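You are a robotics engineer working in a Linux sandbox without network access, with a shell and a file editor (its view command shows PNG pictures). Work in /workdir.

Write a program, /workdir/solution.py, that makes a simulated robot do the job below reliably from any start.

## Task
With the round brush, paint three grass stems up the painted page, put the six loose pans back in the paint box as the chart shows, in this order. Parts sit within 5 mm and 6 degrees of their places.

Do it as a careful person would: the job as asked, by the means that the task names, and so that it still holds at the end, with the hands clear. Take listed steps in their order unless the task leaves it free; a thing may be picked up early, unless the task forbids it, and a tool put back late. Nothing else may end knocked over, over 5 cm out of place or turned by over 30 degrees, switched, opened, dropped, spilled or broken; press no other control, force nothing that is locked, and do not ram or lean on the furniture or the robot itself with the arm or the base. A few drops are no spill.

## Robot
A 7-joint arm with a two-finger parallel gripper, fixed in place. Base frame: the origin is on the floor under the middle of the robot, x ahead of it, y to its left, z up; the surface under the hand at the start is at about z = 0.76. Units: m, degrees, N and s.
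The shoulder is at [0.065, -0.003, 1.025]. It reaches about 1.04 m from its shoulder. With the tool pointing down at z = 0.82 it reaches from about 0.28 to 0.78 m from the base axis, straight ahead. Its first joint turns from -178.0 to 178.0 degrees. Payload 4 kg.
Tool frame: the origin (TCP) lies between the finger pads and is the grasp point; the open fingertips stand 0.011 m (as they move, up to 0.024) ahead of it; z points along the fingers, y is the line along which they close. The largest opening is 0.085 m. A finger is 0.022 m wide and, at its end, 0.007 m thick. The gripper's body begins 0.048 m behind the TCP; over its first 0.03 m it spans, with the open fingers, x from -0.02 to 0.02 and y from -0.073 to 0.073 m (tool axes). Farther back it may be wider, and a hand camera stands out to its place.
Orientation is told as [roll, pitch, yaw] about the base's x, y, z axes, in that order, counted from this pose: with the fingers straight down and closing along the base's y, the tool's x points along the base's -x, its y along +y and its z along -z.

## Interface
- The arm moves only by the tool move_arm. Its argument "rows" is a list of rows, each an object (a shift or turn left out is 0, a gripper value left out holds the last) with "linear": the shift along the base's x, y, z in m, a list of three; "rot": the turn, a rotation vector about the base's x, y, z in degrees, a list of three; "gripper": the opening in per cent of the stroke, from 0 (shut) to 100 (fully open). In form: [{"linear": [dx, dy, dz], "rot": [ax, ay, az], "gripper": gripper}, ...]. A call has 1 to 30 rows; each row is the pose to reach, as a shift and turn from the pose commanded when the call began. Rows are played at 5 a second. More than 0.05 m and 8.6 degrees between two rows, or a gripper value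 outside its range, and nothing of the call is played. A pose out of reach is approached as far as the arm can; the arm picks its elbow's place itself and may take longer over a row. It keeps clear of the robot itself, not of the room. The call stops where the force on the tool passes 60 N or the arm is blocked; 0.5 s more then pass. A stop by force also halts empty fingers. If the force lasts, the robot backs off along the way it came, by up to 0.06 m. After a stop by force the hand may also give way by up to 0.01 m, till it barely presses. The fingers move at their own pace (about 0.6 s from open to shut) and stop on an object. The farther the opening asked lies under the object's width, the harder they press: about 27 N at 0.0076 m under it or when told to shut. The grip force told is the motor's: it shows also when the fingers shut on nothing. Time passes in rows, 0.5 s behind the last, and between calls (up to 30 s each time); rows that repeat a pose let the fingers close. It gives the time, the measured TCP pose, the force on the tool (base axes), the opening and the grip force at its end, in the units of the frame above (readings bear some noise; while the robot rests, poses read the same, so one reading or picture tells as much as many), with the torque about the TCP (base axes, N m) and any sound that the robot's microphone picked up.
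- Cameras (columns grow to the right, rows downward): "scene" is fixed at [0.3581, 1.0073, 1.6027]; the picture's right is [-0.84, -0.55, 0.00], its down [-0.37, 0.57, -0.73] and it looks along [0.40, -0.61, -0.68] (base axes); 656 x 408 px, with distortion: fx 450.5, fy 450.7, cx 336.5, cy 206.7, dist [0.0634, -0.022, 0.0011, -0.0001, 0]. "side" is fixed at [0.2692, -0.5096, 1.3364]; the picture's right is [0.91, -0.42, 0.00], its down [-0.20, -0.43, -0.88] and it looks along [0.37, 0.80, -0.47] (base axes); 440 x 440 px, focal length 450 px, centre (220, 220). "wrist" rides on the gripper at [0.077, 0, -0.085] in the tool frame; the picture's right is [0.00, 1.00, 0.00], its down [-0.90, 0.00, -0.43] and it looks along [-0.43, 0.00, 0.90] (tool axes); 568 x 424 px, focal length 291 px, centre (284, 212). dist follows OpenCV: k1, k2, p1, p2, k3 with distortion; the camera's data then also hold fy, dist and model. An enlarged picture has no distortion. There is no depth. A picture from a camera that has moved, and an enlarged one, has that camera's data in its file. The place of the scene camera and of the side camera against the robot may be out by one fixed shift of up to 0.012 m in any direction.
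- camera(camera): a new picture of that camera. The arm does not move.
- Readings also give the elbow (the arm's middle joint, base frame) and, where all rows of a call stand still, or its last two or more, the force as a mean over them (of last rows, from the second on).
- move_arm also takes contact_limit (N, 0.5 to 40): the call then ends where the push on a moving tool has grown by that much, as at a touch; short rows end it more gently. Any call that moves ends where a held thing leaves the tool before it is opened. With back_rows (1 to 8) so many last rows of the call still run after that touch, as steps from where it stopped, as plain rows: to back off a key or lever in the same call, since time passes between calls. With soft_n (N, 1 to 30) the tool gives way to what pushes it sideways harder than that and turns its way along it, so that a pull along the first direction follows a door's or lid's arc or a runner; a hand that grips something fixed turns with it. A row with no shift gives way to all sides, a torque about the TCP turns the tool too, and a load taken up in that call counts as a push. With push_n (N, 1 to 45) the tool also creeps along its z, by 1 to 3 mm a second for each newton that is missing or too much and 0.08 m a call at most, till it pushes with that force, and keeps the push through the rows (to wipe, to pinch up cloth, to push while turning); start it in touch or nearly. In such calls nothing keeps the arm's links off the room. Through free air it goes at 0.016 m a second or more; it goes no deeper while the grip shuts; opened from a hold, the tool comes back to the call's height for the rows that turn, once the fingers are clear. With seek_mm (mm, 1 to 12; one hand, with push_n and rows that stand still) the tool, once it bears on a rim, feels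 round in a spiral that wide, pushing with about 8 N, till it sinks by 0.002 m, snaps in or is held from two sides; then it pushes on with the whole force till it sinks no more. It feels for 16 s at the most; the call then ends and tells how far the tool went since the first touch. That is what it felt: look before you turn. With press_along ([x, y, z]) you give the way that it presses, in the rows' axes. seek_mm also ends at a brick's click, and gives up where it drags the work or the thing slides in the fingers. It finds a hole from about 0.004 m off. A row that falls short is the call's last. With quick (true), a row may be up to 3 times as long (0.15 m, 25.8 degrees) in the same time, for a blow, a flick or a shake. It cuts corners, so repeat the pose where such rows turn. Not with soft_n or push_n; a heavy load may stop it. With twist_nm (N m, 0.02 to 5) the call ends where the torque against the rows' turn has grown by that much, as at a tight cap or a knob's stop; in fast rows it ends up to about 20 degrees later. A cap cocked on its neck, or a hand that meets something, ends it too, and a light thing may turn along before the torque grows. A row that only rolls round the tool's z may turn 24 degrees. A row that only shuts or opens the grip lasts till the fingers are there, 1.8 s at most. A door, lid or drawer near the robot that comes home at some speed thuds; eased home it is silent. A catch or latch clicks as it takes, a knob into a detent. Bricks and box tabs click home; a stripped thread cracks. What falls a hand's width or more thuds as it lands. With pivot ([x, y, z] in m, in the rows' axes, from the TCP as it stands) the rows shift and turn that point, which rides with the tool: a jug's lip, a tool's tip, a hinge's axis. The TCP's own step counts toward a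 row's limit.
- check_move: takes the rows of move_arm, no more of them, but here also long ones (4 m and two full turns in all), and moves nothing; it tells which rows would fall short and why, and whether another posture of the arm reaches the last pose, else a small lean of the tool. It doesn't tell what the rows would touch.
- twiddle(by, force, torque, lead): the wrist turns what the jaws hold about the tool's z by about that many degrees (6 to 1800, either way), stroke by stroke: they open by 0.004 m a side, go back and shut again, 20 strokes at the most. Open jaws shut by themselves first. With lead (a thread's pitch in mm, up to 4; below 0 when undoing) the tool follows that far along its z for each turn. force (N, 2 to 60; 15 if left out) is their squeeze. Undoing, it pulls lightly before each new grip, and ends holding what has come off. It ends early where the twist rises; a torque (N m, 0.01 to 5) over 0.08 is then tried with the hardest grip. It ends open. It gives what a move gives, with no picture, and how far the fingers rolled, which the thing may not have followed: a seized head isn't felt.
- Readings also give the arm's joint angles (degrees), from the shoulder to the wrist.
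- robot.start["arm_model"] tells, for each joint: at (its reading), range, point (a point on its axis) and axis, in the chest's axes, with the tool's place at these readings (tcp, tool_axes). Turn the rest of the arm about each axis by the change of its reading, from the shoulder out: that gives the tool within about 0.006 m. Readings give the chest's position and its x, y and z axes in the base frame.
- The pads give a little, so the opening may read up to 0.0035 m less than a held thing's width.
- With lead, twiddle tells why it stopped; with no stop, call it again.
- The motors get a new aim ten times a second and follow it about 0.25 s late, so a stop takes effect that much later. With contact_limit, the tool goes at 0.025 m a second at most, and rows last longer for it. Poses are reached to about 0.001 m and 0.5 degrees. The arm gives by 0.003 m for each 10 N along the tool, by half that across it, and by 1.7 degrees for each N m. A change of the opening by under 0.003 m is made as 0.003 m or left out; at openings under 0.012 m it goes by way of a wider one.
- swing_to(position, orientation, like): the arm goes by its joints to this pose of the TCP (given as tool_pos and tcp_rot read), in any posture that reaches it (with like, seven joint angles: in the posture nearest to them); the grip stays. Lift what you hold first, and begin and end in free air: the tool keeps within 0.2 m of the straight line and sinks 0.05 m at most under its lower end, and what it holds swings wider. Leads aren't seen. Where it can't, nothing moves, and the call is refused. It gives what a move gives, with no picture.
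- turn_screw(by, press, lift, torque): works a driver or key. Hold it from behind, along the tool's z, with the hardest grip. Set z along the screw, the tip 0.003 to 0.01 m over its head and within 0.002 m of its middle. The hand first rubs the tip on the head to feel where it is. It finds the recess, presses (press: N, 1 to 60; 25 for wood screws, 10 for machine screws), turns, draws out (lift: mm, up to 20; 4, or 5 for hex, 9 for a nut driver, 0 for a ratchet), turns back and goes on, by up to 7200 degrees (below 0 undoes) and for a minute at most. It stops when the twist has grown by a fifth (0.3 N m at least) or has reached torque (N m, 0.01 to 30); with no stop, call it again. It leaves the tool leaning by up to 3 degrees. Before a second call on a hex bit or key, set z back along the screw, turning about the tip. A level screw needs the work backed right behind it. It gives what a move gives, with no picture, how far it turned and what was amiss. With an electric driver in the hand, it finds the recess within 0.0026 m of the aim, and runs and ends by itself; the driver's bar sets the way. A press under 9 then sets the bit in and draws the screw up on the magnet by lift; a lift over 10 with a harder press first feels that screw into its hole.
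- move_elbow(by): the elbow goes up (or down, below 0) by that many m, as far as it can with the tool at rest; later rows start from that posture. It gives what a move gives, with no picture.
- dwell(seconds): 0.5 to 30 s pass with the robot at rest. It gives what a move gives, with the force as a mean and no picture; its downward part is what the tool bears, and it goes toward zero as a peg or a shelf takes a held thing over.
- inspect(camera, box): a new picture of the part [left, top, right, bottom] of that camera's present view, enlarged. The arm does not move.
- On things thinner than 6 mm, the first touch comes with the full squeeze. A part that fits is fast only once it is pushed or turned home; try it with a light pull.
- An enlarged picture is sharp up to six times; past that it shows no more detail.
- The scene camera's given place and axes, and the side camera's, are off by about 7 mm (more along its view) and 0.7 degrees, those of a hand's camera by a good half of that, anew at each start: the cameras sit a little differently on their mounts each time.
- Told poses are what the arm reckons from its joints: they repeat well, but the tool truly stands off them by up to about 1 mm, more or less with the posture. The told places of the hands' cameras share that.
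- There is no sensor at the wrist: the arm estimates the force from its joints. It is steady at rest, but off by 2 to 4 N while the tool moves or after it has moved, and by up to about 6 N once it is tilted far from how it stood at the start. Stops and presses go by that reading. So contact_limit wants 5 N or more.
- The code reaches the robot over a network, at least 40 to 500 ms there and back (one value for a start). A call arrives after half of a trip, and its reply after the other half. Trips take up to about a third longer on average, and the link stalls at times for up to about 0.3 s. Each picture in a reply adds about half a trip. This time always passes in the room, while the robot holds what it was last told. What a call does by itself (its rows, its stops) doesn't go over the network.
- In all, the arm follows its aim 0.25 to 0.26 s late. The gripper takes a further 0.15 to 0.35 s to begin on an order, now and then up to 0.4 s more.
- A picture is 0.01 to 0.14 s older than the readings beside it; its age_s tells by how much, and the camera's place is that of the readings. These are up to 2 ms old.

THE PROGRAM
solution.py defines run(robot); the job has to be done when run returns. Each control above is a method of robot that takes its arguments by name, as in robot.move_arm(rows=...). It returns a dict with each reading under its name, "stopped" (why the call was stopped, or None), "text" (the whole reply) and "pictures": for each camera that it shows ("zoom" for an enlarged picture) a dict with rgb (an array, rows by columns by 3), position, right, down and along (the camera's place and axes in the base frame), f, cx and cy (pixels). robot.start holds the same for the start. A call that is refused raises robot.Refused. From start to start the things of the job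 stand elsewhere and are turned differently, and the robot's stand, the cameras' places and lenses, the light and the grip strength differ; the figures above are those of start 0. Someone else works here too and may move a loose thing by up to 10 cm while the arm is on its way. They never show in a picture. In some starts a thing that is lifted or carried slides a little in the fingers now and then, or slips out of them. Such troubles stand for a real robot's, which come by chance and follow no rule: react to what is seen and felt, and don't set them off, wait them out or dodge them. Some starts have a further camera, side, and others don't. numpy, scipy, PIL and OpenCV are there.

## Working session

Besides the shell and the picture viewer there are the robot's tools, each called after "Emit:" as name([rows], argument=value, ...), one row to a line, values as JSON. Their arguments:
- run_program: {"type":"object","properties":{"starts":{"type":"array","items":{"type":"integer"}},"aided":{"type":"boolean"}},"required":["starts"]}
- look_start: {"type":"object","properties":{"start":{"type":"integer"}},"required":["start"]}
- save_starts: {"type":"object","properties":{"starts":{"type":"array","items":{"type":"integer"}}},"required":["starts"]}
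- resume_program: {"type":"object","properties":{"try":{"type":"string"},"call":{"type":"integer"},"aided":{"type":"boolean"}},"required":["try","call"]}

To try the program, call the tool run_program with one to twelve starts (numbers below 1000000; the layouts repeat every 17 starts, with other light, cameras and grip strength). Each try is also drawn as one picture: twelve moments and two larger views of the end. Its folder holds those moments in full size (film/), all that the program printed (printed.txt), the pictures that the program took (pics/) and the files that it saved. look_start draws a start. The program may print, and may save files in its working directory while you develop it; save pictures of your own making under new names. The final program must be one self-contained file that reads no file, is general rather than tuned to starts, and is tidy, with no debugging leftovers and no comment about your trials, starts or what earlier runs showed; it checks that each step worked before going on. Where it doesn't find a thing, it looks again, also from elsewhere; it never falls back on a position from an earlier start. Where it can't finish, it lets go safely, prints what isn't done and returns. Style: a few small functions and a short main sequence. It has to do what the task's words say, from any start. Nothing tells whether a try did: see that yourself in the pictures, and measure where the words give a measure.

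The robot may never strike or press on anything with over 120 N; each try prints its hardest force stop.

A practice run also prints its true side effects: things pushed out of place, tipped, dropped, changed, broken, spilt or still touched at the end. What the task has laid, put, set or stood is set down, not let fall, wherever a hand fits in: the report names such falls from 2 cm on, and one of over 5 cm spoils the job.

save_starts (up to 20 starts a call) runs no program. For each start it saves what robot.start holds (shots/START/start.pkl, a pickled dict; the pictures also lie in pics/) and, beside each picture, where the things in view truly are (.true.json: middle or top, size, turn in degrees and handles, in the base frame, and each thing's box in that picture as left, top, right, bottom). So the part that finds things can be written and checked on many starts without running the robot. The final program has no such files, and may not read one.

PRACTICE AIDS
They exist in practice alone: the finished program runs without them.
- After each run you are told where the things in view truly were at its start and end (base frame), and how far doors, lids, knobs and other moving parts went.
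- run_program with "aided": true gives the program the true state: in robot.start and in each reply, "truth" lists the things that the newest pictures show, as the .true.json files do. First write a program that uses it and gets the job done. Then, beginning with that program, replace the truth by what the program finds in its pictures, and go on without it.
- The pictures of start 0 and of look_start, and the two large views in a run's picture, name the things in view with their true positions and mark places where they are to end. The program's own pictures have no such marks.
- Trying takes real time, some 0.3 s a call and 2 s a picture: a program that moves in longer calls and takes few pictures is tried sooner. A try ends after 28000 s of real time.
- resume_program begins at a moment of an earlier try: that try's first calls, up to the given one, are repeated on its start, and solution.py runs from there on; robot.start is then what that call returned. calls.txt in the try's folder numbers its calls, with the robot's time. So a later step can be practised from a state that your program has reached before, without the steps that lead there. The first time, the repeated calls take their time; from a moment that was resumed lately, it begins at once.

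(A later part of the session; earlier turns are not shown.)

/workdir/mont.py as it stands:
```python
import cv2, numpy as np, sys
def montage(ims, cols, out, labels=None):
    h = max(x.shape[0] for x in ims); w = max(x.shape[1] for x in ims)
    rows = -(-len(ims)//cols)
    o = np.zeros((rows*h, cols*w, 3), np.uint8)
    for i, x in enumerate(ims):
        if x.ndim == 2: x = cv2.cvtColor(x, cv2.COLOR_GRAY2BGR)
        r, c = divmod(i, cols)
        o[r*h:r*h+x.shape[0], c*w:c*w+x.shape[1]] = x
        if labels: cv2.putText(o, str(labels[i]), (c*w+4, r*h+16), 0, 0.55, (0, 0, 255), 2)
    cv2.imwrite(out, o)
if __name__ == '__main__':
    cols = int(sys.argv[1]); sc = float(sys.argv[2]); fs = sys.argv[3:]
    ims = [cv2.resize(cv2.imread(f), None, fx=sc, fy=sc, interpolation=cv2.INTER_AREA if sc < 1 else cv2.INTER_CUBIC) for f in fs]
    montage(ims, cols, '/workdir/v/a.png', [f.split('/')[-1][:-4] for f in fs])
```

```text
[('round brush', [0.584, 0.388, 0.775]), ('painted page', [0.722, 0.393, 0.769]), ('orange paint pan', [0.513, 0.024, 0.765]), ('scarlet paint pan', [0.53, 0.227, 0.765]), ('olive green paint pan', [0.506, 0.168, 0.765]), ('lemon yellow paint pan', [0.511, -0.037, 0.765]), ('sky blue paint pan', [0.518, 0.315, 0.765]), ('mint green paint pan', [0.509, 0.116, 0.765]), ('carmine paint pan', [0.656, 0.199, 0.768]), ('vermilion paint pan', [0.684, 0.199, 0.768]), ('rose madder paint pan', [0.629, 0.204, 0.768]), ('red paint pan', [0.711, 0.196, 0.768]), ('crimson paint pan', [0.602, 0.205, 0.768]), ('moss green paint pan', [0.68, 0.153, 0.768]), ('lime green paint pan', [0.707, 0.151, 0.768]), ('ochre yellow paint pan', [0.598, 0.161, 0.768])]
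box [0.45  0.538]
go [0.7203 0.3    1.0294] [   0.   80. -180.] -> [0.7198, 0.2995, 1.0289] [1.3, 79.8, -179.1] F [-0.2, -1.3, 3.1] gap 0.0851 0.1 q [82.8, 73.5, 84.6, 103.7, 20.5, -18.3, -92.2] t 13.2
go [0.5657 0.4384 0.9854] [  0.  40. 175.] -> [0.5652, 0.438, 0.985] [0.4, 39.8, 175.4] F [0.4, -1.6, -0.5] gap 0.0851 0.1 q [74.1, 41.4, 33.9, 76.4, 15.5, 45.1, -65.5] t 15.4
go [0.3863 0.591  0.8804] [  0.  25. 175.] -> [0.3858, 0.5906, 0.8807] [0.1, 25.0, 175.0] F [-1.1, -1.1, 1.9] gap 0.0851 0.0 q [82.2, 54.9, 24.8, 57.8, 4.4, 62.7, -75.4] t 18.4
go [0.3863 0.481  0.8804] [  0.  25. 175.] -> [0.3856, 0.4805, 0.8803] [-0.1, 25.0, 175.0] F [1.4, -0.8, 0.9] gap 0.0851 0.0 q [83.8, 42.2, 26.8, 86.0, 8.0, 46.2, -74.8] t 19.8
go [0.447  0.4743 0.8804] [  0.  25. -95.] -> [0.4453, 0.4747, 0.8794] [0.1, 24.9, -95.0] F [0.5, -0.9, 1.5] gap 0.0851 0.0 q [21.6, 44.1, -36.0, 88.8, 15.4, 33.8, 28.7] t 23.7
go [0.1963 0.541  1.0204] [  0.  25. 175.] -> [0.1961, 0.541, 1.0203] [0.5, 25.0, 175.2] F [-0.6, -2.1, 0.8] gap 0.0851 0.0 q [104.3, 37.4, 29.4, 66.8, 7.7, 78.0, -86.8] t 27.7
go [0.6278 0.373  0.9879] [   0.   30. -180.] -> [0.6281, 0.372, 0.987] [0.2, 29.9, 179.9] F [1.6, 0.1, 0.1] gap 0.0851 0.2 q [54.4, 39.0, 23.5, 71.3, 5.2, 48.4, -41.5] t 31.1

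start 5: the program ran to its end; ended at 32 s after 19 calls; force stops 0; side effects: none; picture: runs/011_start5/film.png
truly, at the start (base frame, m): round brush middle [0.635, 0.494, 0.775], turned 90.0 degrees; painted page middle [0.773, 0.499, 0.769], turned to -0.0 degrees (shut 0.0, open 180.0); orange paint pan middle [0.555, 0.132, 0.765], turned 16.0 degrees; scarlet paint pan middle [0.553, 0.364, 0.765], turned -22.0 degrees; olive green paint pan middle [0.562, 0.249, 0.765], turned -22.0 degrees; lemon yellow paint pan middle [0.57, 0.066, 0.765], turned -9.0 degrees; sky blue paint pan middle [0.578, 0.437, 0.765], turned 1.0 degrees; mint green paint pan middle [0.582, 0.198, 0.765], turned -1.0 degrees; postcard block middle [0.665, -0.045, 0.764], turned -94.0 degrees; white paint pan middle [0.64, 0.172, 0.768], turned -95.0 degrees; blue grey paint pan middle [0.667, 0.167, 0.768], turned -95.0 degrees; mop brush middle [0.738, 0.048, 0.765], turned 1.0 degrees; flat wash brush middle [0.73, 0.075, 0.766], turned -2.0 degrees; paint rag middle [0.67, -0.265, 0.761], its own corners [[0.566, -0.175, 0.761], [0.581, -0.369, 0.761], [0.776, -0.357, 0.762], [0.761, -0.159, 0.761]], 100% lying open; raw umber paint pan middle [0.694, 0.165, 0.768], turned -95.0 degrees; forest green paint pan middle [0.644, 0.216, 0.768], turned -95.0 degrees
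truly, at the end (base frame, m): round brush middle [0.635, 0.494, 0.775], turned 90.0 degrees; painted page middle [0.773, 0.499, 0.769], turned to -0.0 degrees (shut 0.0, open 180.0); orange paint pan middle [0.555, 0.132, 0.765], turned 16.0 degrees; scarlet paint pan middle [0.553, 0.364, 0.765], turned -22.0 degrees; olive green paint pan middle [0.562, 0.249, 0.765], turned -22.0 degrees; lemon yellow paint pan middle [0.57, 0.066, 0.765], turned -9.0 degrees; sky blue paint pan middle [0.578, 0.437, 0.765], turned 1.0 degrees; mint green paint pan middle [0.582, 0.198, 0.765], turned -1.0 degrees; sketchbook middle [0.773, 0.503, 0.769], turned -89.0 degrees; rose madder paint pan middle [0.679, 0.304, 0.768], turned -95.0 degrees; crimson paint pan middle [0.652, 0.305, 0.768], turned -95.0 degrees; carmine paint pan middle [0.706, 0.299, 0.768], turned -95.0 degrees; vermilion paint pan middle [0.734, 0.299, 0.768], turned -95.0 degrees; red paint pan middle [0.761, 0.296, 0.768], turned -95.0 degrees; ochre yellow paint pan middle [0.648, 0.261, 0.768], turned -95.0 degrees; moss green paint pan middle [0.73, 0.253, 0.768], turned -95.0 degrees
truly, parts that move: painted page turns from 0 (shut) to 180 (open) degrees: -0 at the start, -0 to -0 on the way, -0 at the end; sketchbook cover turns from 0 (shut) to 180 (open) degrees: 180 at the start, 180 to 180 on the way, 180 at the end
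go [0.6661 0.22   1.1404] [   0.   25. -180.] -> [0.6666, 0.2202, 1.1403] [-0.3, 24.5, -180.0] F [0.9, 0.7, 1.3] gap 0.0851 0.0 q [26.7, 30.4, 4.8, 53.4, 7.0, 73.7, -23.6] t 10.3
[('round brush', [0.635, 0.494, 0.775]), ('painted page', [0.773, 0.499, 0.769]), ('orange paint pan', [0.555, 0.132, 0.765]), ('scarlet paint pan', [0.553, 0.364, 0.765]), ('olive green paint pan', [0.562, 0.249, 0.765]), ('lemon yellow paint pan', [0.57, 0.066, 0.765]), ('sky blue paint pan', [0.578, 0.437, 0.765]), ('mint green paint pan', [0.582, 0.198, 0.765]), ('pine green paint pan', [0.671, 0.212, 0.768]), ('forest green paint pan', [0.644, 0.216, 0.768]), ('black paint pan', [0.698, 0.209, 0.768]), ('ochre yellow paint pan', [0.648, 0.261, 0.768]), ('blue grey paint pan', [0.667, 0.167, 0.768]), ('white paint pan', [0.64, 0.172, 0.768]), ('viridian paint pan', [0.725, 0.207, 0.768]), ('raw umber paint pan', [0.694, 0.165, 0.768])]
box [0.45  0.536]
go [0.7203 0.3    1.0294] [   0.   80. -180.] -> [0.7207, 0.2989, 1.0288] [-0.6, 79.8, 179.5] F [3.0, 0.3, 0.6] gap 0.0851 0.1 q [82.5, 73.3, 84.6, 104.0, 20.1, -19.3, -91.8] t 14.1
go [0.5657 0.4364 0.9854] [  0.  40. 175.] -> [0.565, 0.4358, 0.9854] [0.1, 40.0, 174.8] F [2.2, 0.1, 0.4] gap 0.0851 0.0 q [74.6, 41.4, 34.6, 77.0, 15.3, 44.7, -65.9] t 16.2
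go [0.3863 0.589  0.8804] [  0.  25. 175.] -> [0.3866, 0.5894, 0.8801] [-0.1, 24.8, 174.8] F [1.1, -0.2, -0.3] gap 0.0851 0.0 q [82.1, 54.8, 25.0, 58.1, 3.9, 62.4, -75.2] t 18.7
go [0.3863 0.479  0.8804] [  0.  25. 175.] -> [0.3867, 0.4777, 0.8799] [-0.2, 24.7, 174.8] F [1.6, 2.3, 0.5] gap 0.0851 0.1 q [83.6, 42.0, 26.9, 86.3, 7.5, 45.9, -74.4] t 20.2
go [0.447  0.4723 0.8804] [  0.  25. -95.] -> [0.4476, 0.472, 0.8801] [0.1, 25.1, -94.9] F [1.9, 1.4, -0.7] gap 0.0851 0.1 q [20.8, 44.1, -36.4, 89.0, 15.2, 33.7, 29.5] t 23.5
go [0.1963 0.539  1.0204] [  0.  25. 175.] -> [0.1963, 0.5387, 1.0207] [-0.3, 24.8, 175.0] F [1.6, 0.7, 1.0] gap 0.0851 0.1 q [102.9, 36.1, 26.2, 68.1, 9.9, 77.0, -88.5] t 27.6
go [0.6788 0.479  0.9879] [   0.   30. -180.] -> [0.6792, 0.4798, 0.9886] [0.0, 30.0, 180.0] F [-0.7, 0.4, 0.3] gap 0.0851 0.0 q [50.8, 57.2, 19.4, 32.9, 4.1, 68.9, -43.9] t 31.8

start 8: the program ran to its end; ended at 33 s after 19 calls; force stops 0; side effects: none; picture: runs/011_start8/film.png
truly, at the start (base frame, m): round brush middle [0.519, 0.4, 0.775], turned 93.0 degrees; painted page middle [0.657, 0.412, 0.769], turned to -0.0 degrees (shut 0.0, open 180.0); orange paint pan middle [0.466, 0.025, 0.765], turned 18.0 degrees; scarlet paint pan middle [0.478, 0.233, 0.765], turned -7.0 degrees; olive green paint pan middle [0.457, 0.177, 0.765], turned 2.0 degrees; lemon yellow paint pan middle [0.45, -0.037, 0.765], turned 18.0 degrees; sky blue paint pan middle [0.459, 0.323, 0.765], turned -3.0 degrees; mint green paint pan middle [0.45, 0.105, 0.765], turned -9.0 degrees; postcard block middle [0.565, -0.145, 0.764], turned -94.0 degrees; white paint pan middle [0.54, 0.072, 0.768], turned -95.0 degrees; blue grey paint pan middle [0.567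, 0.067, 0.768], turned -95.0 degrees; flat wash brush middle [0.63, -0.025, 0.766], turned -2.0 degrees; mop brush middle [0.638, -0.052, 0.765], turned 1.0 degrees; raw umber paint pan middle [0.594, 0.065, 0.768], turned -95.0 degrees; forest green paint pan middle [0.544, 0.116, 0.768], turned -95.0 degrees; burnt sienna paint pan middle [0.621, 0.062, 0.768], turned -95.0 degrees
truly, at the end (base frame, m): round brush middle [0.519, 0.4, 0.775], turned 93.0 degrees; painted page middle [0.657, 0.412, 0.769], turned to -0.0 degrees (shut 0.0, open 180.0); orange paint pan middle [0.466, 0.025, 0.765], turned 18.0 degrees; scarlet paint pan middle [0.478, 0.233, 0.765], turned -7.0 degrees; olive green paint pan middle [0.457, 0.177, 0.765], turned 2.0 degrees; lemon yellow paint pan middle [0.45, -0.037, 0.765], turned 18.0 degrees; sky blue paint pan middle [0.459, 0.323, 0.765], turned -3.0 degrees; mint green paint pan middle [0.45, 0.105, 0.765], turned -9.0 degrees; sketchbook middle [0.656, 0.416, 0.769], turned -87.0 degrees; crimson paint pan middle [0.552, 0.205, 0.768], turned -95.0 degrees; rose madder paint pan middle [0.579, 0.204, 0.768], turned -95.0 degrees; carmine paint pan middle [0.606, 0.199, 0.768], turned -95.0 degrees; vermilion paint pan middle [0.634, 0.199, 0.768], turned -95.0 degrees; red paint pan middle [0.661, 0.196, 0.768], turned -95.0 degrees; ochre yellow paint pan middle [0.548, 0.161, 0.768], turned -95.0 degrees; moss green paint pan middle [0.63, 0.153, 0.768], turned -95.0 degrees
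truly, parts that move: painted page turns from 0 (shut) to 180 (open) degrees: -0 at the start, -0 to -0 on the way, -0 at the end
go [0.6661 0.22   1.1404] [   0.   25. -180.] -> [0.6653, 0.2197, 1.1394] [0.2, 24.4, -179.7] F [-0.7, 1.9, 0.0] gap 0.0851 0.0 q [26.7, 30.3, 4.2, 53.6, 7.7, 73.8, -23.9] t 8.8
[('round brush', [0.519, 0.4, 0.775]), ('painted page', [0.657, 0.412, 0.769]), ('orange paint pan', [0.466, 0.025, 0.765]), ('scarlet paint pan', [0.478, 0.233, 0.765]), ('olive green paint pan', [0.457, 0.177, 0.765]), ('lemon yellow paint pan', [0.45, -0.037, 0.765]), ('sky blue paint pan', [0.459, 0.323, 0.765]), ('mint green paint pan', [0.45, 0.105, 0.765]), ('red paint pan', [0.661, 0.196, 0.768]), ('vermilion paint pan', [0.634, 0.199, 0.768]), ('carmine paint pan', [0.606, 0.199, 0.768]), ('lime green paint pan', [0.657, 0.151, 0.768]), ('moss green paint pan', [0.63, 0.153, 0.768]), ('grass green paint pan', [0.684, 0.146, 0.768]), ('gamboge yellow paint pan', [0.742, 0.186, 0.768]), ('rose madder paint pan', [0.579, 0.204, 0.768])]
box [0.642 0.13 ]
go [0.7203 0.3    1.0294] [   0.   80. -180.] -> [0.7209, 0.2989, 1.0287] [1.9, 79.9, -178.3] F [-1.4, 0.7, 0.9] gap 0.0851 0.0 q [82.6, 73.9, 85.1, 103.8, 21.2, -19.0, -93.2] t 12.8
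go [0.7577 0.0304 0.9854] [  0.  40. 175.] -> [0.7574, 0.0299, 0.9854] [0.5, 40.0, 175.6] F [0.3, 2.1, 0.2] gap 0.0851 0.1 q [-7.7, 34.9, -21.2, 86.1, 45.0, 27.2, -44.9] t 16.3
go [0.5783 0.183  0.8804] [  0.  25. 175.] -> [0.578, 0.1812, 0.88] [0.4, 25.0, 175.2] F [-0.4, 0.9, 0.9] gap 0.0851 0.1 q [15.0, 32.1, -16.6, 104.6, 46.8, 31.1, -70.4] t 18.6
go [0.5783 0.073  0.8804] [  0.  25. 175.] -> [0.5783, 0.0739, 0.8804] [0.4, 24.8, 175.4] F [-1.3, 1.0, 0.3] gap 0.0851 0.0 q [-1.6, 29.0, -19.3, 111.2, 46.3, 23.9, -58.3] t 20.9
go [0.639  0.0663 0.8804] [  0.  25. -95.] -> [0.6383, 0.0661, 0.8801] [0.3, 25.1, -94.6] F [-1.7, 0.5, 0.9] gap 0.0851 0.1 q [-36.2, 66.8, -74.0, 73.8, 41.8, 67.8, 58.4] t 24.9
go [0.3883 0.133  1.0204] [  0.  25. 175.] -> [0.3876, 0.1328, 1.0211] [0.5, 25.0, 175.4] F [0.9, 2.7, -1.4] gap 0.0851 0.1 q [-38.8, -9.8, -63.7, 120.3, 6.1, 42.8, -34.7] t 28.9
go [0.5628 0.392  0.9879] [   0.   30. -180.] -> [0.5628, 0.3917, 0.9871] [0.4, 29.9, -179.7] F [-0.3, -0.1, -0.1] gap 0.0851 0.0 q [-105.7, -42.7, -125.9, 77.3, -21.0, 49.3, -26.1] t 32.3

start 10: the program ran to its end; ended at 35 s after 19 calls; force stops 0; side effects: none; picture: runs/011_start10/film.png
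truly, at the start (base frame, m): round brush middle [0.63, 0.353, 0.775], turned 87.0 degrees; painted page middle [0.768, 0.35, 0.769], turned to -0.0 degrees (shut 0.0, open 180.0); orange paint pan middle [0.576, -0.044, 0.765], turned -20.0 degrees; scarlet paint pan middle [0.571, 0.187, 0.765], turned 14.0 degrees; olive green paint pan middle [0.562, 0.115, 0.765], turned -12.0 degrees; lemon yellow paint pan middle [0.559, -0.104, 0.765], turned 9.0 degrees; sky blue paint pan middle [0.581, 0.25, 0.765], turned -6.0 degrees; mint green paint pan middle [0.547, 0.056, 0.765], turned -3.0 degrees; crimson paint pan middle [0.652, 0.155, 0.768], turned -95.0 degrees; ochre yellow paint pan middle [0.648, 0.111, 0.768], turned -95.0 degrees
truly, at the end (base frame, m): round brush middle [0.63, 0.353, 0.775], turned 87.0 degrees; painted page middle [0.768, 0.35, 0.769], turned to -0.0 degrees (shut 0.0, open 180.0); orange paint pan middle [0.576, -0.044, 0.765], turned -20.0 degrees; scarlet paint pan middle [0.571, 0.187, 0.765], turned 14.0 degrees; olive green paint pan middle [0.562, 0.115, 0.765], turned -12.0 degrees; lemon yellow paint pan middle [0.559, -0.104, 0.765], turned 9.0 degrees; sky blue paint pan middle [0.581, 0.25, 0.765], turned -6.0 degrees; mint green paint pan middle [0.547, 0.056, 0.765], turned -3.0 degrees; sketchbook middle [0.768, 0.354, 0.769], turned -93.0 degrees; crimson paint pan middle [0.652, 0.155, 0.768], turned -95.0 degrees; rose madder paint pan middle [0.679, 0.154, 0.768], turned -95.0 degrees; carmine paint pan middle [0.706, 0.149, 0.768], turned -95.0 degrees; vermilion paint pan middle [0.734, 0.149, 0.768], turned -95.0 degrees; red paint pan middle [0.761, 0.146, 0.768], turned -95.0 degrees; ochre yellow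 paint pan middle [0.648, 0.111, 0.768], turned -95.0 degrees; moss green paint pan middle [0.73, 0.103, 0.768], turned -95.0 degrees
truly, parts that move: painted page turns from 0 (shut) to 180 (open) degrees: -0 at the start, -0 to -0 on the way, -0 at the end
go [0.6661 0.22   1.1404] [   0.   25. -180.] -> [0.6664, 0.2199, 1.1396] [0.2, 24.4, -179.8] F [0.4, -0.3, -1.8] gap 0.0851 0.0 q [27.5, 30.5, 6.1, 53.3, 6.5, 73.8, -23.4] t 10.0
[('round brush', [0.63, 0.353, 0.775]), ('painted page', [0.768, 0.35, 0.769]), ('orange paint pan', [0.576, -0.044, 0.765]), ('scarlet paint pan', [0.571, 0.187, 0.765]), ('olive green paint pan', [0.562, 0.115, 0.765]), ('lemon yellow paint pan', [0.559, -0.104, 0.765]), ('sky blue paint pan', [0.581, 0.25, 0.765]), ('mint green paint pan', [0.547, 0.056, 0.765]), ('crimson paint pan', [0.652, 0.155, 0.768]), ('rose madder paint pan', [0.679, 0.154, 0.768]), ('carmine paint pan', [0.706, 0.149, 0.768]), ('vermilion paint pan', [0.734, 0.149, 0.768]), ('ochre yellow paint pan', [0.648, 0.111, 0.768]), ('red paint pan', [0.761, 0.146, 0.768]), ('moss green paint pan', [0.73, 0.103, 0.768]), ('lime green paint pan', [0.757, 0.101, 0.768])]
box [0.746 0.074]
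go [0.7203 0.3    1.0294] [   0.   80. -180.] -> [0.7211, 0.2993, 1.0287] [-0.7, 79.8, 179.2] F [-1.7, 0.4, -1.8] gap 0.0851 0.1 q [82.6, 73.5, 84.7, 103.7, 20.7, -18.9, -92.7] t 14.1
go [ 0.8617 -0.0256  0.9854] [  0.  40. 175.] -> [0.8613, -0.0243, 0.9856] [0.0, 39.8, 174.8] F [-1.2, 1.0, 0.1] gap 0.0851 0.1 q [22.3, 54.0, 55.9, 62.3, 119.8, -46.0, -151.8] t 19.1
go [0.6823 0.127  0.8804] [  0.  25. 175.] -> [0.6825, 0.1262, 0.8806] [-0.1, 24.8, 174.9] F [-1.2, -1.1, -0.5] gap 0.0851 0.1 q [47.7, 49.7, 58.3, 90.3, 125.0, -42.7, -158.5] t 22.2
go [0.6823 0.017  0.8804] [  0.  25. 175.] -> [0.6822, 0.0167, 0.8806] [-0.3, 24.8, 174.9] F [1.6, -0.8, -1.0] gap 0.0851 0.0 q [34.5, 45.7, 53.6, 94.2, 122.0, -40.5, -142.7] t 23.8
go [0.743  0.0103 0.8804] [  0.  25. -95.] -> [0.7429, 0.0103, 0.8814] [0.3, 24.9, -94.9] F [-0.2, -1.4, -1.5] gap 0.0851 0.0 q [-2.1, 63.1, 27.9, 39.5, 130.9, -87.9, -73.0] t 27.9
go [0.4923 0.077  1.0204] [  0.  25. 175.] -> [0.4919, 0.077, 1.0205] [-0.1, 25.0, 174.8] F [1.0, -1.3, -1.7] gap 0.0851 0.0 q [87.5, 26.0, 98.5, 114.0, 144.0, -48.3, -159.8] t 31.4
go [0.6738 0.33   0.9879] [   0.   30. -180.] -> [0.6742, 0.3299, 0.9878] [0.3, 29.7, 179.9] F [-0.7, 1.3, -0.2] gap 0.0851 0.0 q [68.4, 65.3, 94.5, 69.3, 110.1, -72.7, -175.8] t 34.3

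start 13: the program ran to its end; ended at 33 s after 19 calls; force stops 0; side effects: none; picture: runs/011_start13/film.png
truly, at the start (base frame, m): round brush middle [0.51, 0.37, 0.775], turned 90.0 degrees; painted page middle [0.648, 0.376, 0.769], turned to -0.0 degrees (shut 0.0, open 180.0); orange paint pan middle [0.476, 0.004, 0.765], turned -10.0 degrees; scarlet paint pan middle [0.466, 0.223, 0.765], turned -10.0 degrees; olive green paint pan middle [0.471, 0.165, 0.765], turned -2.0 degrees; lemon yellow paint pan middle [0.482, -0.047, 0.765], turned 4.0 degrees; sky blue paint pan middle [0.449, 0.301, 0.765], turned 28.0 degrees; mint green paint pan middle [0.475, 0.111, 0.765], turned -4.0 degrees; crimson paint pan middle [0.552, 0.205, 0.768], turned -95.0 degrees; ochre yellow paint pan middle [0.548, 0.161, 0.768], turned -95.0 degrees; forest green paint pan middle [0.544, 0.116, 0.768], turned -95.0 degrees; rose madder paint pan middle [0.579, 0.204, 0.768], turned -95.0 degrees; pine green paint pan middle [0.571, 0.112, 0.768], turned -95.0 degrees; white paint pan middle [0.54, 0.072, 0.768], turned -95.0 degrees; carmine paint pan middle [0.606, 0.199, 0.768], turned -95.0 degrees; blue grey paint pan middle [0.567, 0.067, 0.768], turned -95.0 degrees
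truly, at the end (base frame, m): round brush middle [0.51, 0.37, 0.775], turned 90.0 degrees; painted page middle [0.648, 0.376, 0.769], turned to -0.0 degrees (shut 0.0, open 180.0); orange paint pan middle [0.476, 0.004, 0.765], turned -10.0 degrees; scarlet paint pan middle [0.466, 0.223, 0.765], turned -10.0 degrees; olive green paint pan middle [0.471, 0.165, 0.765], turned -2.0 degrees; lemon yellow paint pan middle [0.482, -0.047, 0.765], turned 4.0 degrees; sky blue paint pan middle [0.449, 0.301, 0.765], turned 28.0 degrees; mint green paint pan middle [0.475, 0.111, 0.765], turned -4.0 degrees; sketchbook middle [0.648, 0.381, 0.769], turned -89.0 degrees; crimson paint pan middle [0.552, 0.205, 0.768], turned -95.0 degrees; rose madder paint pan middle [0.579, 0.204, 0.768], turned -95.0 degrees; carmine paint pan middle [0.606, 0.199, 0.768], turned -95.0 degrees; vermilion paint pan middle [0.634, 0.199, 0.768], turned -95.0 degrees; red paint pan middle [0.661, 0.196, 0.768], turned -95.0 degrees; ochre yellow paint pan middle [0.548, 0.161, 0.768], turned -95.0 degrees; moss green paint pan middle [0.63, 0.153, 0.768], turned -95.0 degrees
truly, parts that move: painted page turns from 0 (shut) to 180 (open) degrees: -0 at the start, -0 to -0 on the way, -0 at the end
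go [0.6661 0.22   1.1404] [   0.   25. -180.] -> [0.6663, 0.2193, 1.1395] [-0.2, 24.8, 179.8] F [-0.5, 0.4, 0.4] gap 0.0851 0.0 q [26.1, 30.1, 3.3, 54.0, 8.3, 73.1, -24.6] t 10.3
[('round brush', [0.51, 0.37, 0.775]), ('painted page', [0.648, 0.376, 0.769]), ('orange paint pan', [0.476, 0.004, 0.765]), ('scarlet paint pan', [0.466, 0.223, 0.765]), ('olive green paint pan', [0.471, 0.165, 0.765]), ('lemon yellow paint pan', [0.482, -0.047, 0.765]), ('sky blue paint pan', [0.449, 0.301, 0.765]), ('mint green paint pan', [0.475, 0.111, 0.765]), ('red paint pan', [0.661, 0.196, 0.768]), ('vermilion paint pan', [0.634, 0.199, 0.768]), ('carmine paint pan', [0.606, 0.199, 0.768]), ('lime green paint pan', [0.657, 0.151, 0.768]), ('moss green paint pan', [0.63, 0.153, 0.768]), ('grass green paint pan', [0.684, 0.146, 0.768]), ('gamboge yellow paint pan', [0.742, 0.186, 0.768]), ('rose madder paint pan', [0.579, 0.204, 0.768])]
box [0.642 0.128]
go [0.7203 0.3    1.0294] [   0.   80. -180.] -> [0.7198, 0.3001, 1.029] [-1.9, 79.8, 178.6] F [-1.7, 2.1, 1.1] gap 0.0851 0.1 q [82.6, 73.2, 84.5, 104.2, 19.7, -19.9, -91.5] t 13.4
go [0.7577 0.0284 0.9854] [  0.  40. 175.] -> [0.7575, 0.0277, 0.9846] [-0.3, 40.1, 175.0] F [-1.8, 1.1, 1.4] gap 0.0851 0.0 q [-8.6, 35.0, -22.0, 86.4, 45.3, 26.6, -45.2] t 17.0
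go [0.5783 0.181  0.8804] [  0.  25. 175.] -> [0.5775, 0.1802, 0.8796] [-0.3, 25.1, 175.0] F [-0.7, 1.2, -0.1] gap 0.0851 0.1 q [14.0, 32.0, -17.4, 105.3, 47.9, 30.2, -71.4] t 19.1
go [0.5783 0.071  0.8804] [  0.  25. 175.] -> [0.5778, 0.0711, 0.8795] [-0.5, 25.0, 175.0] F [-1.4, 1.1, 0.0] gap 0.0851 0.0 q [-2.3, 28.7, -19.0, 112.0, 45.9, 22.3, -57.6] t 20.5
go [0.639  0.0643 0.8804] [  0.  25. -95.] -> [0.6385, 0.0646, 0.8795] [-0.3, 25.2, -94.8] F [0.5, -0.5, 0.5] gap 0.0851 0.0 q [-36.1, 67.2, -74.1, 73.0, 41.7, 68.7, 58.8] t 23.7
go [0.3883 0.131  1.0204] [  0.  25. 175.] -> [0.3882, 0.1306, 1.0196] [-0.3, 25.4, 175.0] F [-0.9, 1.3, 0.6] gap 0.0851 0.0 q [-47.7, -14.9, -66.1, 121.1, -4.8, 41.7, -22.6] t 27.0
go [0.5538 0.356  0.9879] [   0.   30. -180.] -> [0.5544, 0.3553, 0.9876] [-0.1, 29.9, 180.0] F [0.1, 1.7, 1.0] gap 0.0851 0.0 q [30.4, 32.1, -25.2, 85.2, 46.0, 53.5, -74.5] t 32.2

start 14: the program ran to its end; ended at 33 s after 19 calls; force stops 0; side effects: none; picture: runs/011_start14/film.png
truly, at the start (base frame, m): round brush middle [0.566, 0.549, 0.775], turned 88.0 degrees; painted page middle [0.705, 0.549, 0.769], turned to -0.0 degrees (shut 0.0, open 180.0); orange paint pan middle [0.526, 0.171, 0.765], turned 13.0 degrees; scarlet paint pan middle [0.495, 0.41, 0.765], turned 13.0 degrees; olive green paint pan middle [0.514, 0.302, 0.765], turned -2.0 degrees; lemon yellow paint pan middle [0.509, 0.101, 0.765], turned -20.0 degrees; sky blue paint pan middle [0.519, 0.46, 0.765], turned -6.0 degrees; mint green paint pan middle [0.523, 0.247, 0.765], turned -11.0 degrees; postcard block middle [0.615, 0.005, 0.764], turned -94.0 degrees; mop brush middle [0.688, 0.098, 0.765], turned 1.0 degrees; flat wash brush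 middle [0.68, 0.125, 0.766], turned -2.0 degrees; white paint pan middle [0.59, 0.222, 0.768], turned -95.0 degrees; blue grey paint pan middle [0.617, 0.217, 0.768], turned -95.0 degrees; raw umber paint pan middle [0.644, 0.215, 0.768], turned -95.0 degrees; burnt sienna paint pan middle [0.671, 0.212, 0.768], turned -95.0 degrees; forest green paint pan middle [0.594, 0.266, 0.768], turned -95.0 degrees
truly, at the end (base frame, m): round brush middle [0.566, 0.549, 0.775], turned 88.0 degrees; painted page middle [0.705, 0.549, 0.769], turned to -0.0 degrees (shut 0.0, open 180.0); orange paint pan middle [0.526, 0.171, 0.765], turned 13.0 degrees; scarlet paint pan middle [0.495, 0.41, 0.765], turned 13.0 degrees; olive green paint pan middle [0.514, 0.302, 0.765], turned -2.0 degrees; lemon yellow paint pan middle [0.509, 0.101, 0.765], turned -20.0 degrees; sky blue paint pan middle [0.519, 0.46, 0.765], turned -6.0 degrees; mint green paint pan middle [0.523, 0.247, 0.765], turned -11.0 degrees; sketchbook middle [0.705, 0.553, 0.769], turned -92.0 degrees; crimson paint pan middle [0.602, 0.355, 0.768], turned -95.0 degrees; rose madder paint pan middle [0.629, 0.354, 0.768], turned -95.0 degrees; carmine paint pan middle [0.656, 0.349, 0.768], turned -95.0 degrees; vermilion paint pan middle [0.684, 0.349, 0.768], turned -95.0 degrees; red paint pan middle [0.711, 0.346, 0.768], turned -95.0 degrees; ochre yellow paint pan middle [0.598, 0.311, 0.768], turned -95.0 degrees; moss green paint pan middle [0.68, 0.303, 0.768], turned -95.0 degrees
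truly, parts that move: painted page turns from 0 (shut) to 180 (open) degrees: -0 at the start, -0 to -0 on the way, -0 at the end
go [0.6661 0.22   1.1404] [   0.   25. -180.] -> [0.6665, 0.2197, 1.1394] [-0.2, 24.7, 179.9] F [-0.8, 1.5, 1.6] gap 0.0852 0.0 q [26.4, 30.2, 4.1, 53.8, 7.7, 73.3, -24.2] t 10.7
[('round brush', [0.566, 0.549, 0.775]), ('painted page', [0.705, 0.549, 0.769]), ('orange paint pan', [0.526, 0.171, 0.765]), ('scarlet paint pan', [0.495, 0.41, 0.765]), ('olive green paint pan', [0.514, 0.302, 0.765]), ('lemon yellow paint pan', [0.509, 0.101, 0.765]), ('sky blue paint pan', [0.519, 0.46, 0.765]), ('mint green paint pan', [0.523, 0.247, 0.765]), ('burnt sienna paint pan', [0.671, 0.212, 0.768]), ('raw umber paint pan', [0.644, 0.215, 0.768]), ('pink paint pan', [0.698, 0.21, 0.768]), ('viridian paint pan', [0.675, 0.257, 0.768]), ('black paint pan', [0.648, 0.259, 0.768]), ('blue grey paint pan', [0.617, 0.217, 0.768]), ('lilac paint pan', [0.726, 0.206, 0.768]), ('pine green paint pan', [0.621, 0.262, 0.768])]
box [0.692 0.282]
go [0.7203 0.3    1.0294] [   0.   80. -180.] -> [0.7204, 0.2989, 1.0292] [-0.3, 79.8, 180.0] F [0.7, 0.2, 1.0] gap 0.0852 0.0 q [82.5, 73.2, 84.6, 104.1, 20.0, -19.6, -91.5] t 14.7
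go [0.8077 0.1824 0.9854] [  0.  40. 175.] -> [0.8084, 0.182, 0.9859] [-0.4, 40.1, 174.9] F [-1.2, 2.0, 1.5] gap 0.0852 0.0 q [17.4, 43.6, -4.6, 66.6, 32.2, 36.6, -45.1] t 17.3
go [0.6283 0.335  0.8804] [  0.  25. 175.] -> [0.628, 0.3344, 0.8804] [-0.2, 25.2, 175.0] F [-1.0, 1.6, 0.8] gap 0.0852 0.0 q [36.6, 43.8, -2.9, 78.6, 28.7, 42.2, -62.1] t 19.7
go [0.6283 0.225  0.8804] [  0.  25. 175.] -> [0.6273, 0.2244, 0.8799] [-0.4, 25.2, 175.1] F [-0.7, 1.7, 1.1] gap 0.0852 0.0 q [26.2, 37.0, -2.9, 92.7, 29.1, 31.9, -55.5] t 21.2
go [0.689  0.2183 0.8804] [  0.  25. -95.] -> [0.6888, 0.218, 0.881] [-0.1, 25.2, -95.1] F [0.1, -0.5, 1.0] gap 0.0852 0.1 q [-13.1, 64.5, -58.8, 58.7, 30.4, 64.8, 56.7] t 25.2
go [0.4383 0.285  1.0204] [  0.  25. 175.] -> [0.4384, 0.2852, 1.0204] [-0.4, 25.0, 174.9] F [1.5, 0.3, 1.3] gap 0.0852 0.0 q [44.5, 14.1, -6.6, 101.0, 27.7, 53.4, -70.2] t 29.3
go [0.6108 0.529  0.9879] [   0.   30. -180.] -> [0.6108, 0.5297, 0.9884] [-0.7, 29.9, 179.6] F [0.0, 0.9, 0.8] gap 0.0852 0.1 q [51.4, 55.4, -5.3, 36.1, 29.4, 71.5, -59.2] t 32.5

start 16: the program ran to its end; ended at 32 s after 19 calls; force stops 0; side effects: none; picture: runs/011_start16/film.png
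truly, at the start (base frame, m): round brush middle [0.633, 0.436, 0.775], turned 89.0 degrees; painted page middle [0.771, 0.438, 0.769], turned to -0.0 degrees (shut 0.0, open 180.0); orange paint pan middle [0.557, 0.05, 0.765], turned 15.0 degrees; scarlet paint pan middle [0.558, 0.293, 0.765], turned 3.0 degrees; olive green paint pan middle [0.575, 0.239, 0.765], turned -1.0 degrees; lemon yellow paint pan middle [0.543, -0.009, 0.765], turned 0.0 degrees; sky blue paint pan middle [0.581, 0.371, 0.765], turned 8.0 degrees; mint green paint pan middle [0.579, 0.155, 0.765], turned -8.0 degrees
truly, at the end (base frame, m): round brush middle [0.633, 0.436, 0.775], turned 89.0 degrees; painted page middle [0.771, 0.438, 0.769], turned to -0.0 degrees (shut 0.0, open 180.0); orange paint pan middle [0.557, 0.05, 0.765], turned 15.0 degrees; scarlet paint pan middle [0.558, 0.293, 0.765], turned 3.0 degrees; olive green paint pan middle [0.575, 0.239, 0.765], turned -1.0 degrees; lemon yellow paint pan middle [0.543, -0.009, 0.765], turned 0.0 degrees; sky blue paint pan middle [0.581, 0.371, 0.765], turned 8.0 degrees; mint green paint pan middle [0.579, 0.155, 0.765], turned -8.0 degrees; sketchbook middle [0.771, 0.442, 0.769], turned -91.0 degrees; rose madder paint pan middle [0.679, 0.254, 0.768], turned -95.0 degrees; crimson paint pan middle [0.652, 0.255, 0.768], turned -95.0 degrees; carmine paint pan middle [0.706, 0.249, 0.768], turned -95.0 degrees; vermilion paint pan middle [0.734, 0.249, 0.768], turned -95.0 degrees; red paint pan middle [0.761, 0.246, 0.768], turned -95.0 degrees; ochre yellow paint pan middle [0.648, 0.211, 0.768], turned -95.0 degrees; moss green paint pan middle [0.73, 0.203, 0.768], turned -95.0 degrees
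truly, parts that move: painted page turns from 0 (shut) to 180 (open) degrees: -0 at the start, -0 to -0 on the way, -0 at the end
go [0.6661 0.22   1.1404] [   0.   25. -180.] -> [0.6663, 0.2205, 1.1406] [-0.1, 24.9, 179.7] F [-1.5, 0.8, -0.4] gap 0.0851 0.0 q [27.0, 30.2, 4.8, 53.8, 7.5, 73.3, -24.3] t 8.8
[('round brush', [0.633, 0.436, 0.775]), ('painted page', [0.771, 0.438, 0.769]), ('orange paint pan', [0.557, 0.05, 0.765]), ('scarlet paint pan', [0.558, 0.293, 0.765]), ('olive green paint pan', [0.575, 0.239, 0.765]), ('lemon yellow paint pan', [0.543, -0.009, 0.765]), ('sky blue paint pan', [0.581, 0.371, 0.765]), ('mint green paint pan', [0.579, 0.155, 0.765]), ('ochre yellow paint pan', [0.648, 0.211, 0.768]), ('rose madder paint pan', [0.679, 0.254, 0.768]), ('crimson paint pan', [0.652, 0.255, 0.768]), ('carmine paint pan', [0.706, 0.249, 0.768]), ('pine green paint pan', [0.671, 0.162, 0.768]), ('forest green paint pan', [0.644, 0.166, 0.768]), ('moss green paint pan', [0.73, 0.203, 0.768]), ('black paint pan', [0.698, 0.159, 0.768])]
box [0.75  0.178]
go [0.7203 0.3    1.0294] [   0.   80. -180.] -> [0.7202, 0.3007, 1.0297] [-0.5, 80.2, 179.3] F [0.0, 2.1, -0.8] gap 0.0851 0.0 q [82.8, 74.0, 85.1, 103.7, 20.4, -18.8, -92.9] t 12.6
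go [0.8657 0.0784 0.9854] [  0.  40. 175.] -> [0.8658, 0.0788, 0.9854] [0.0, 40.0, 174.9] F [-2.0, 2.4, 0.1] gap 0.0851 0.1 q [1.5, 49.3, -17.5, 57.1, 35.6, 39.5, -34.3] t 15.9
go [0.6863 0.231  0.8804] [  0.  25. 175.] -> [0.6859, 0.2316, 0.8803] [-0.1, 25.2, 174.8] F [0.3, 1.9, -1.1] gap 0.0851 0.0 q [18.5, 44.2, -13.6, 79.5, 35.9, 40.4, -56.1] t 18.5
go [0.6863 0.121  0.8804] [  0.  25. 175.] -> [0.686, 0.1221, 0.8805] [-0.1, 25.2, 174.7] F [-1.2, 1.6, -1.6] gap 0.0851 0.1 q [5.9, 40.0, -14.9, 88.3, 34.7, 33.1, -46.9] t 20.9
go [0.747  0.1143 0.8804] [  0.  25. -95.] -> [0.7473, 0.1144, 0.8803] [0.2, 24.8, -95.3] F [-0.5, 0.1, -0.7] gap 0.0851 0.0 q [-16.2, 70.9, -61.8, 40.3, 33.4, 78.0, 69.0] t 25.1
go [0.4963 0.181  1.0204] [  0.  25. 175.] -> [0.4958, 0.181, 1.0206] [0.3, 25.3, 174.8] F [0.0, 0.4, -1.3] gap 0.0851 0.1 q [18.0, 11.7, -17.2, 104.7, 26.8, 47.3, -55.0] t 28.7
go [0.6768 0.418  0.9879] [   0.   30. -180.] -> [0.6767, 0.4186, 0.9874] [0.2, 29.9, 179.8] F [0.2, 1.1, -0.7] gap 0.0851 0.0 q [36.9, 49.2, -13.7, 50.3, 35.1, 62.7, -55.6] t 31.4
```

```bash
cd /workdir; python mont.py 3 0.9 runs/011_start{0,1,3,5,8,10,13,14,16}/my_survey.png; cp v/a.png v/b.png; python mont.py 3 0.9 runs/011_start{0,8,16}/my_chart.png runs/011_start{0,8,16}/my_jar.png runs/011_start{0,8,16}/my_page.png
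```

```text
(no output)
```

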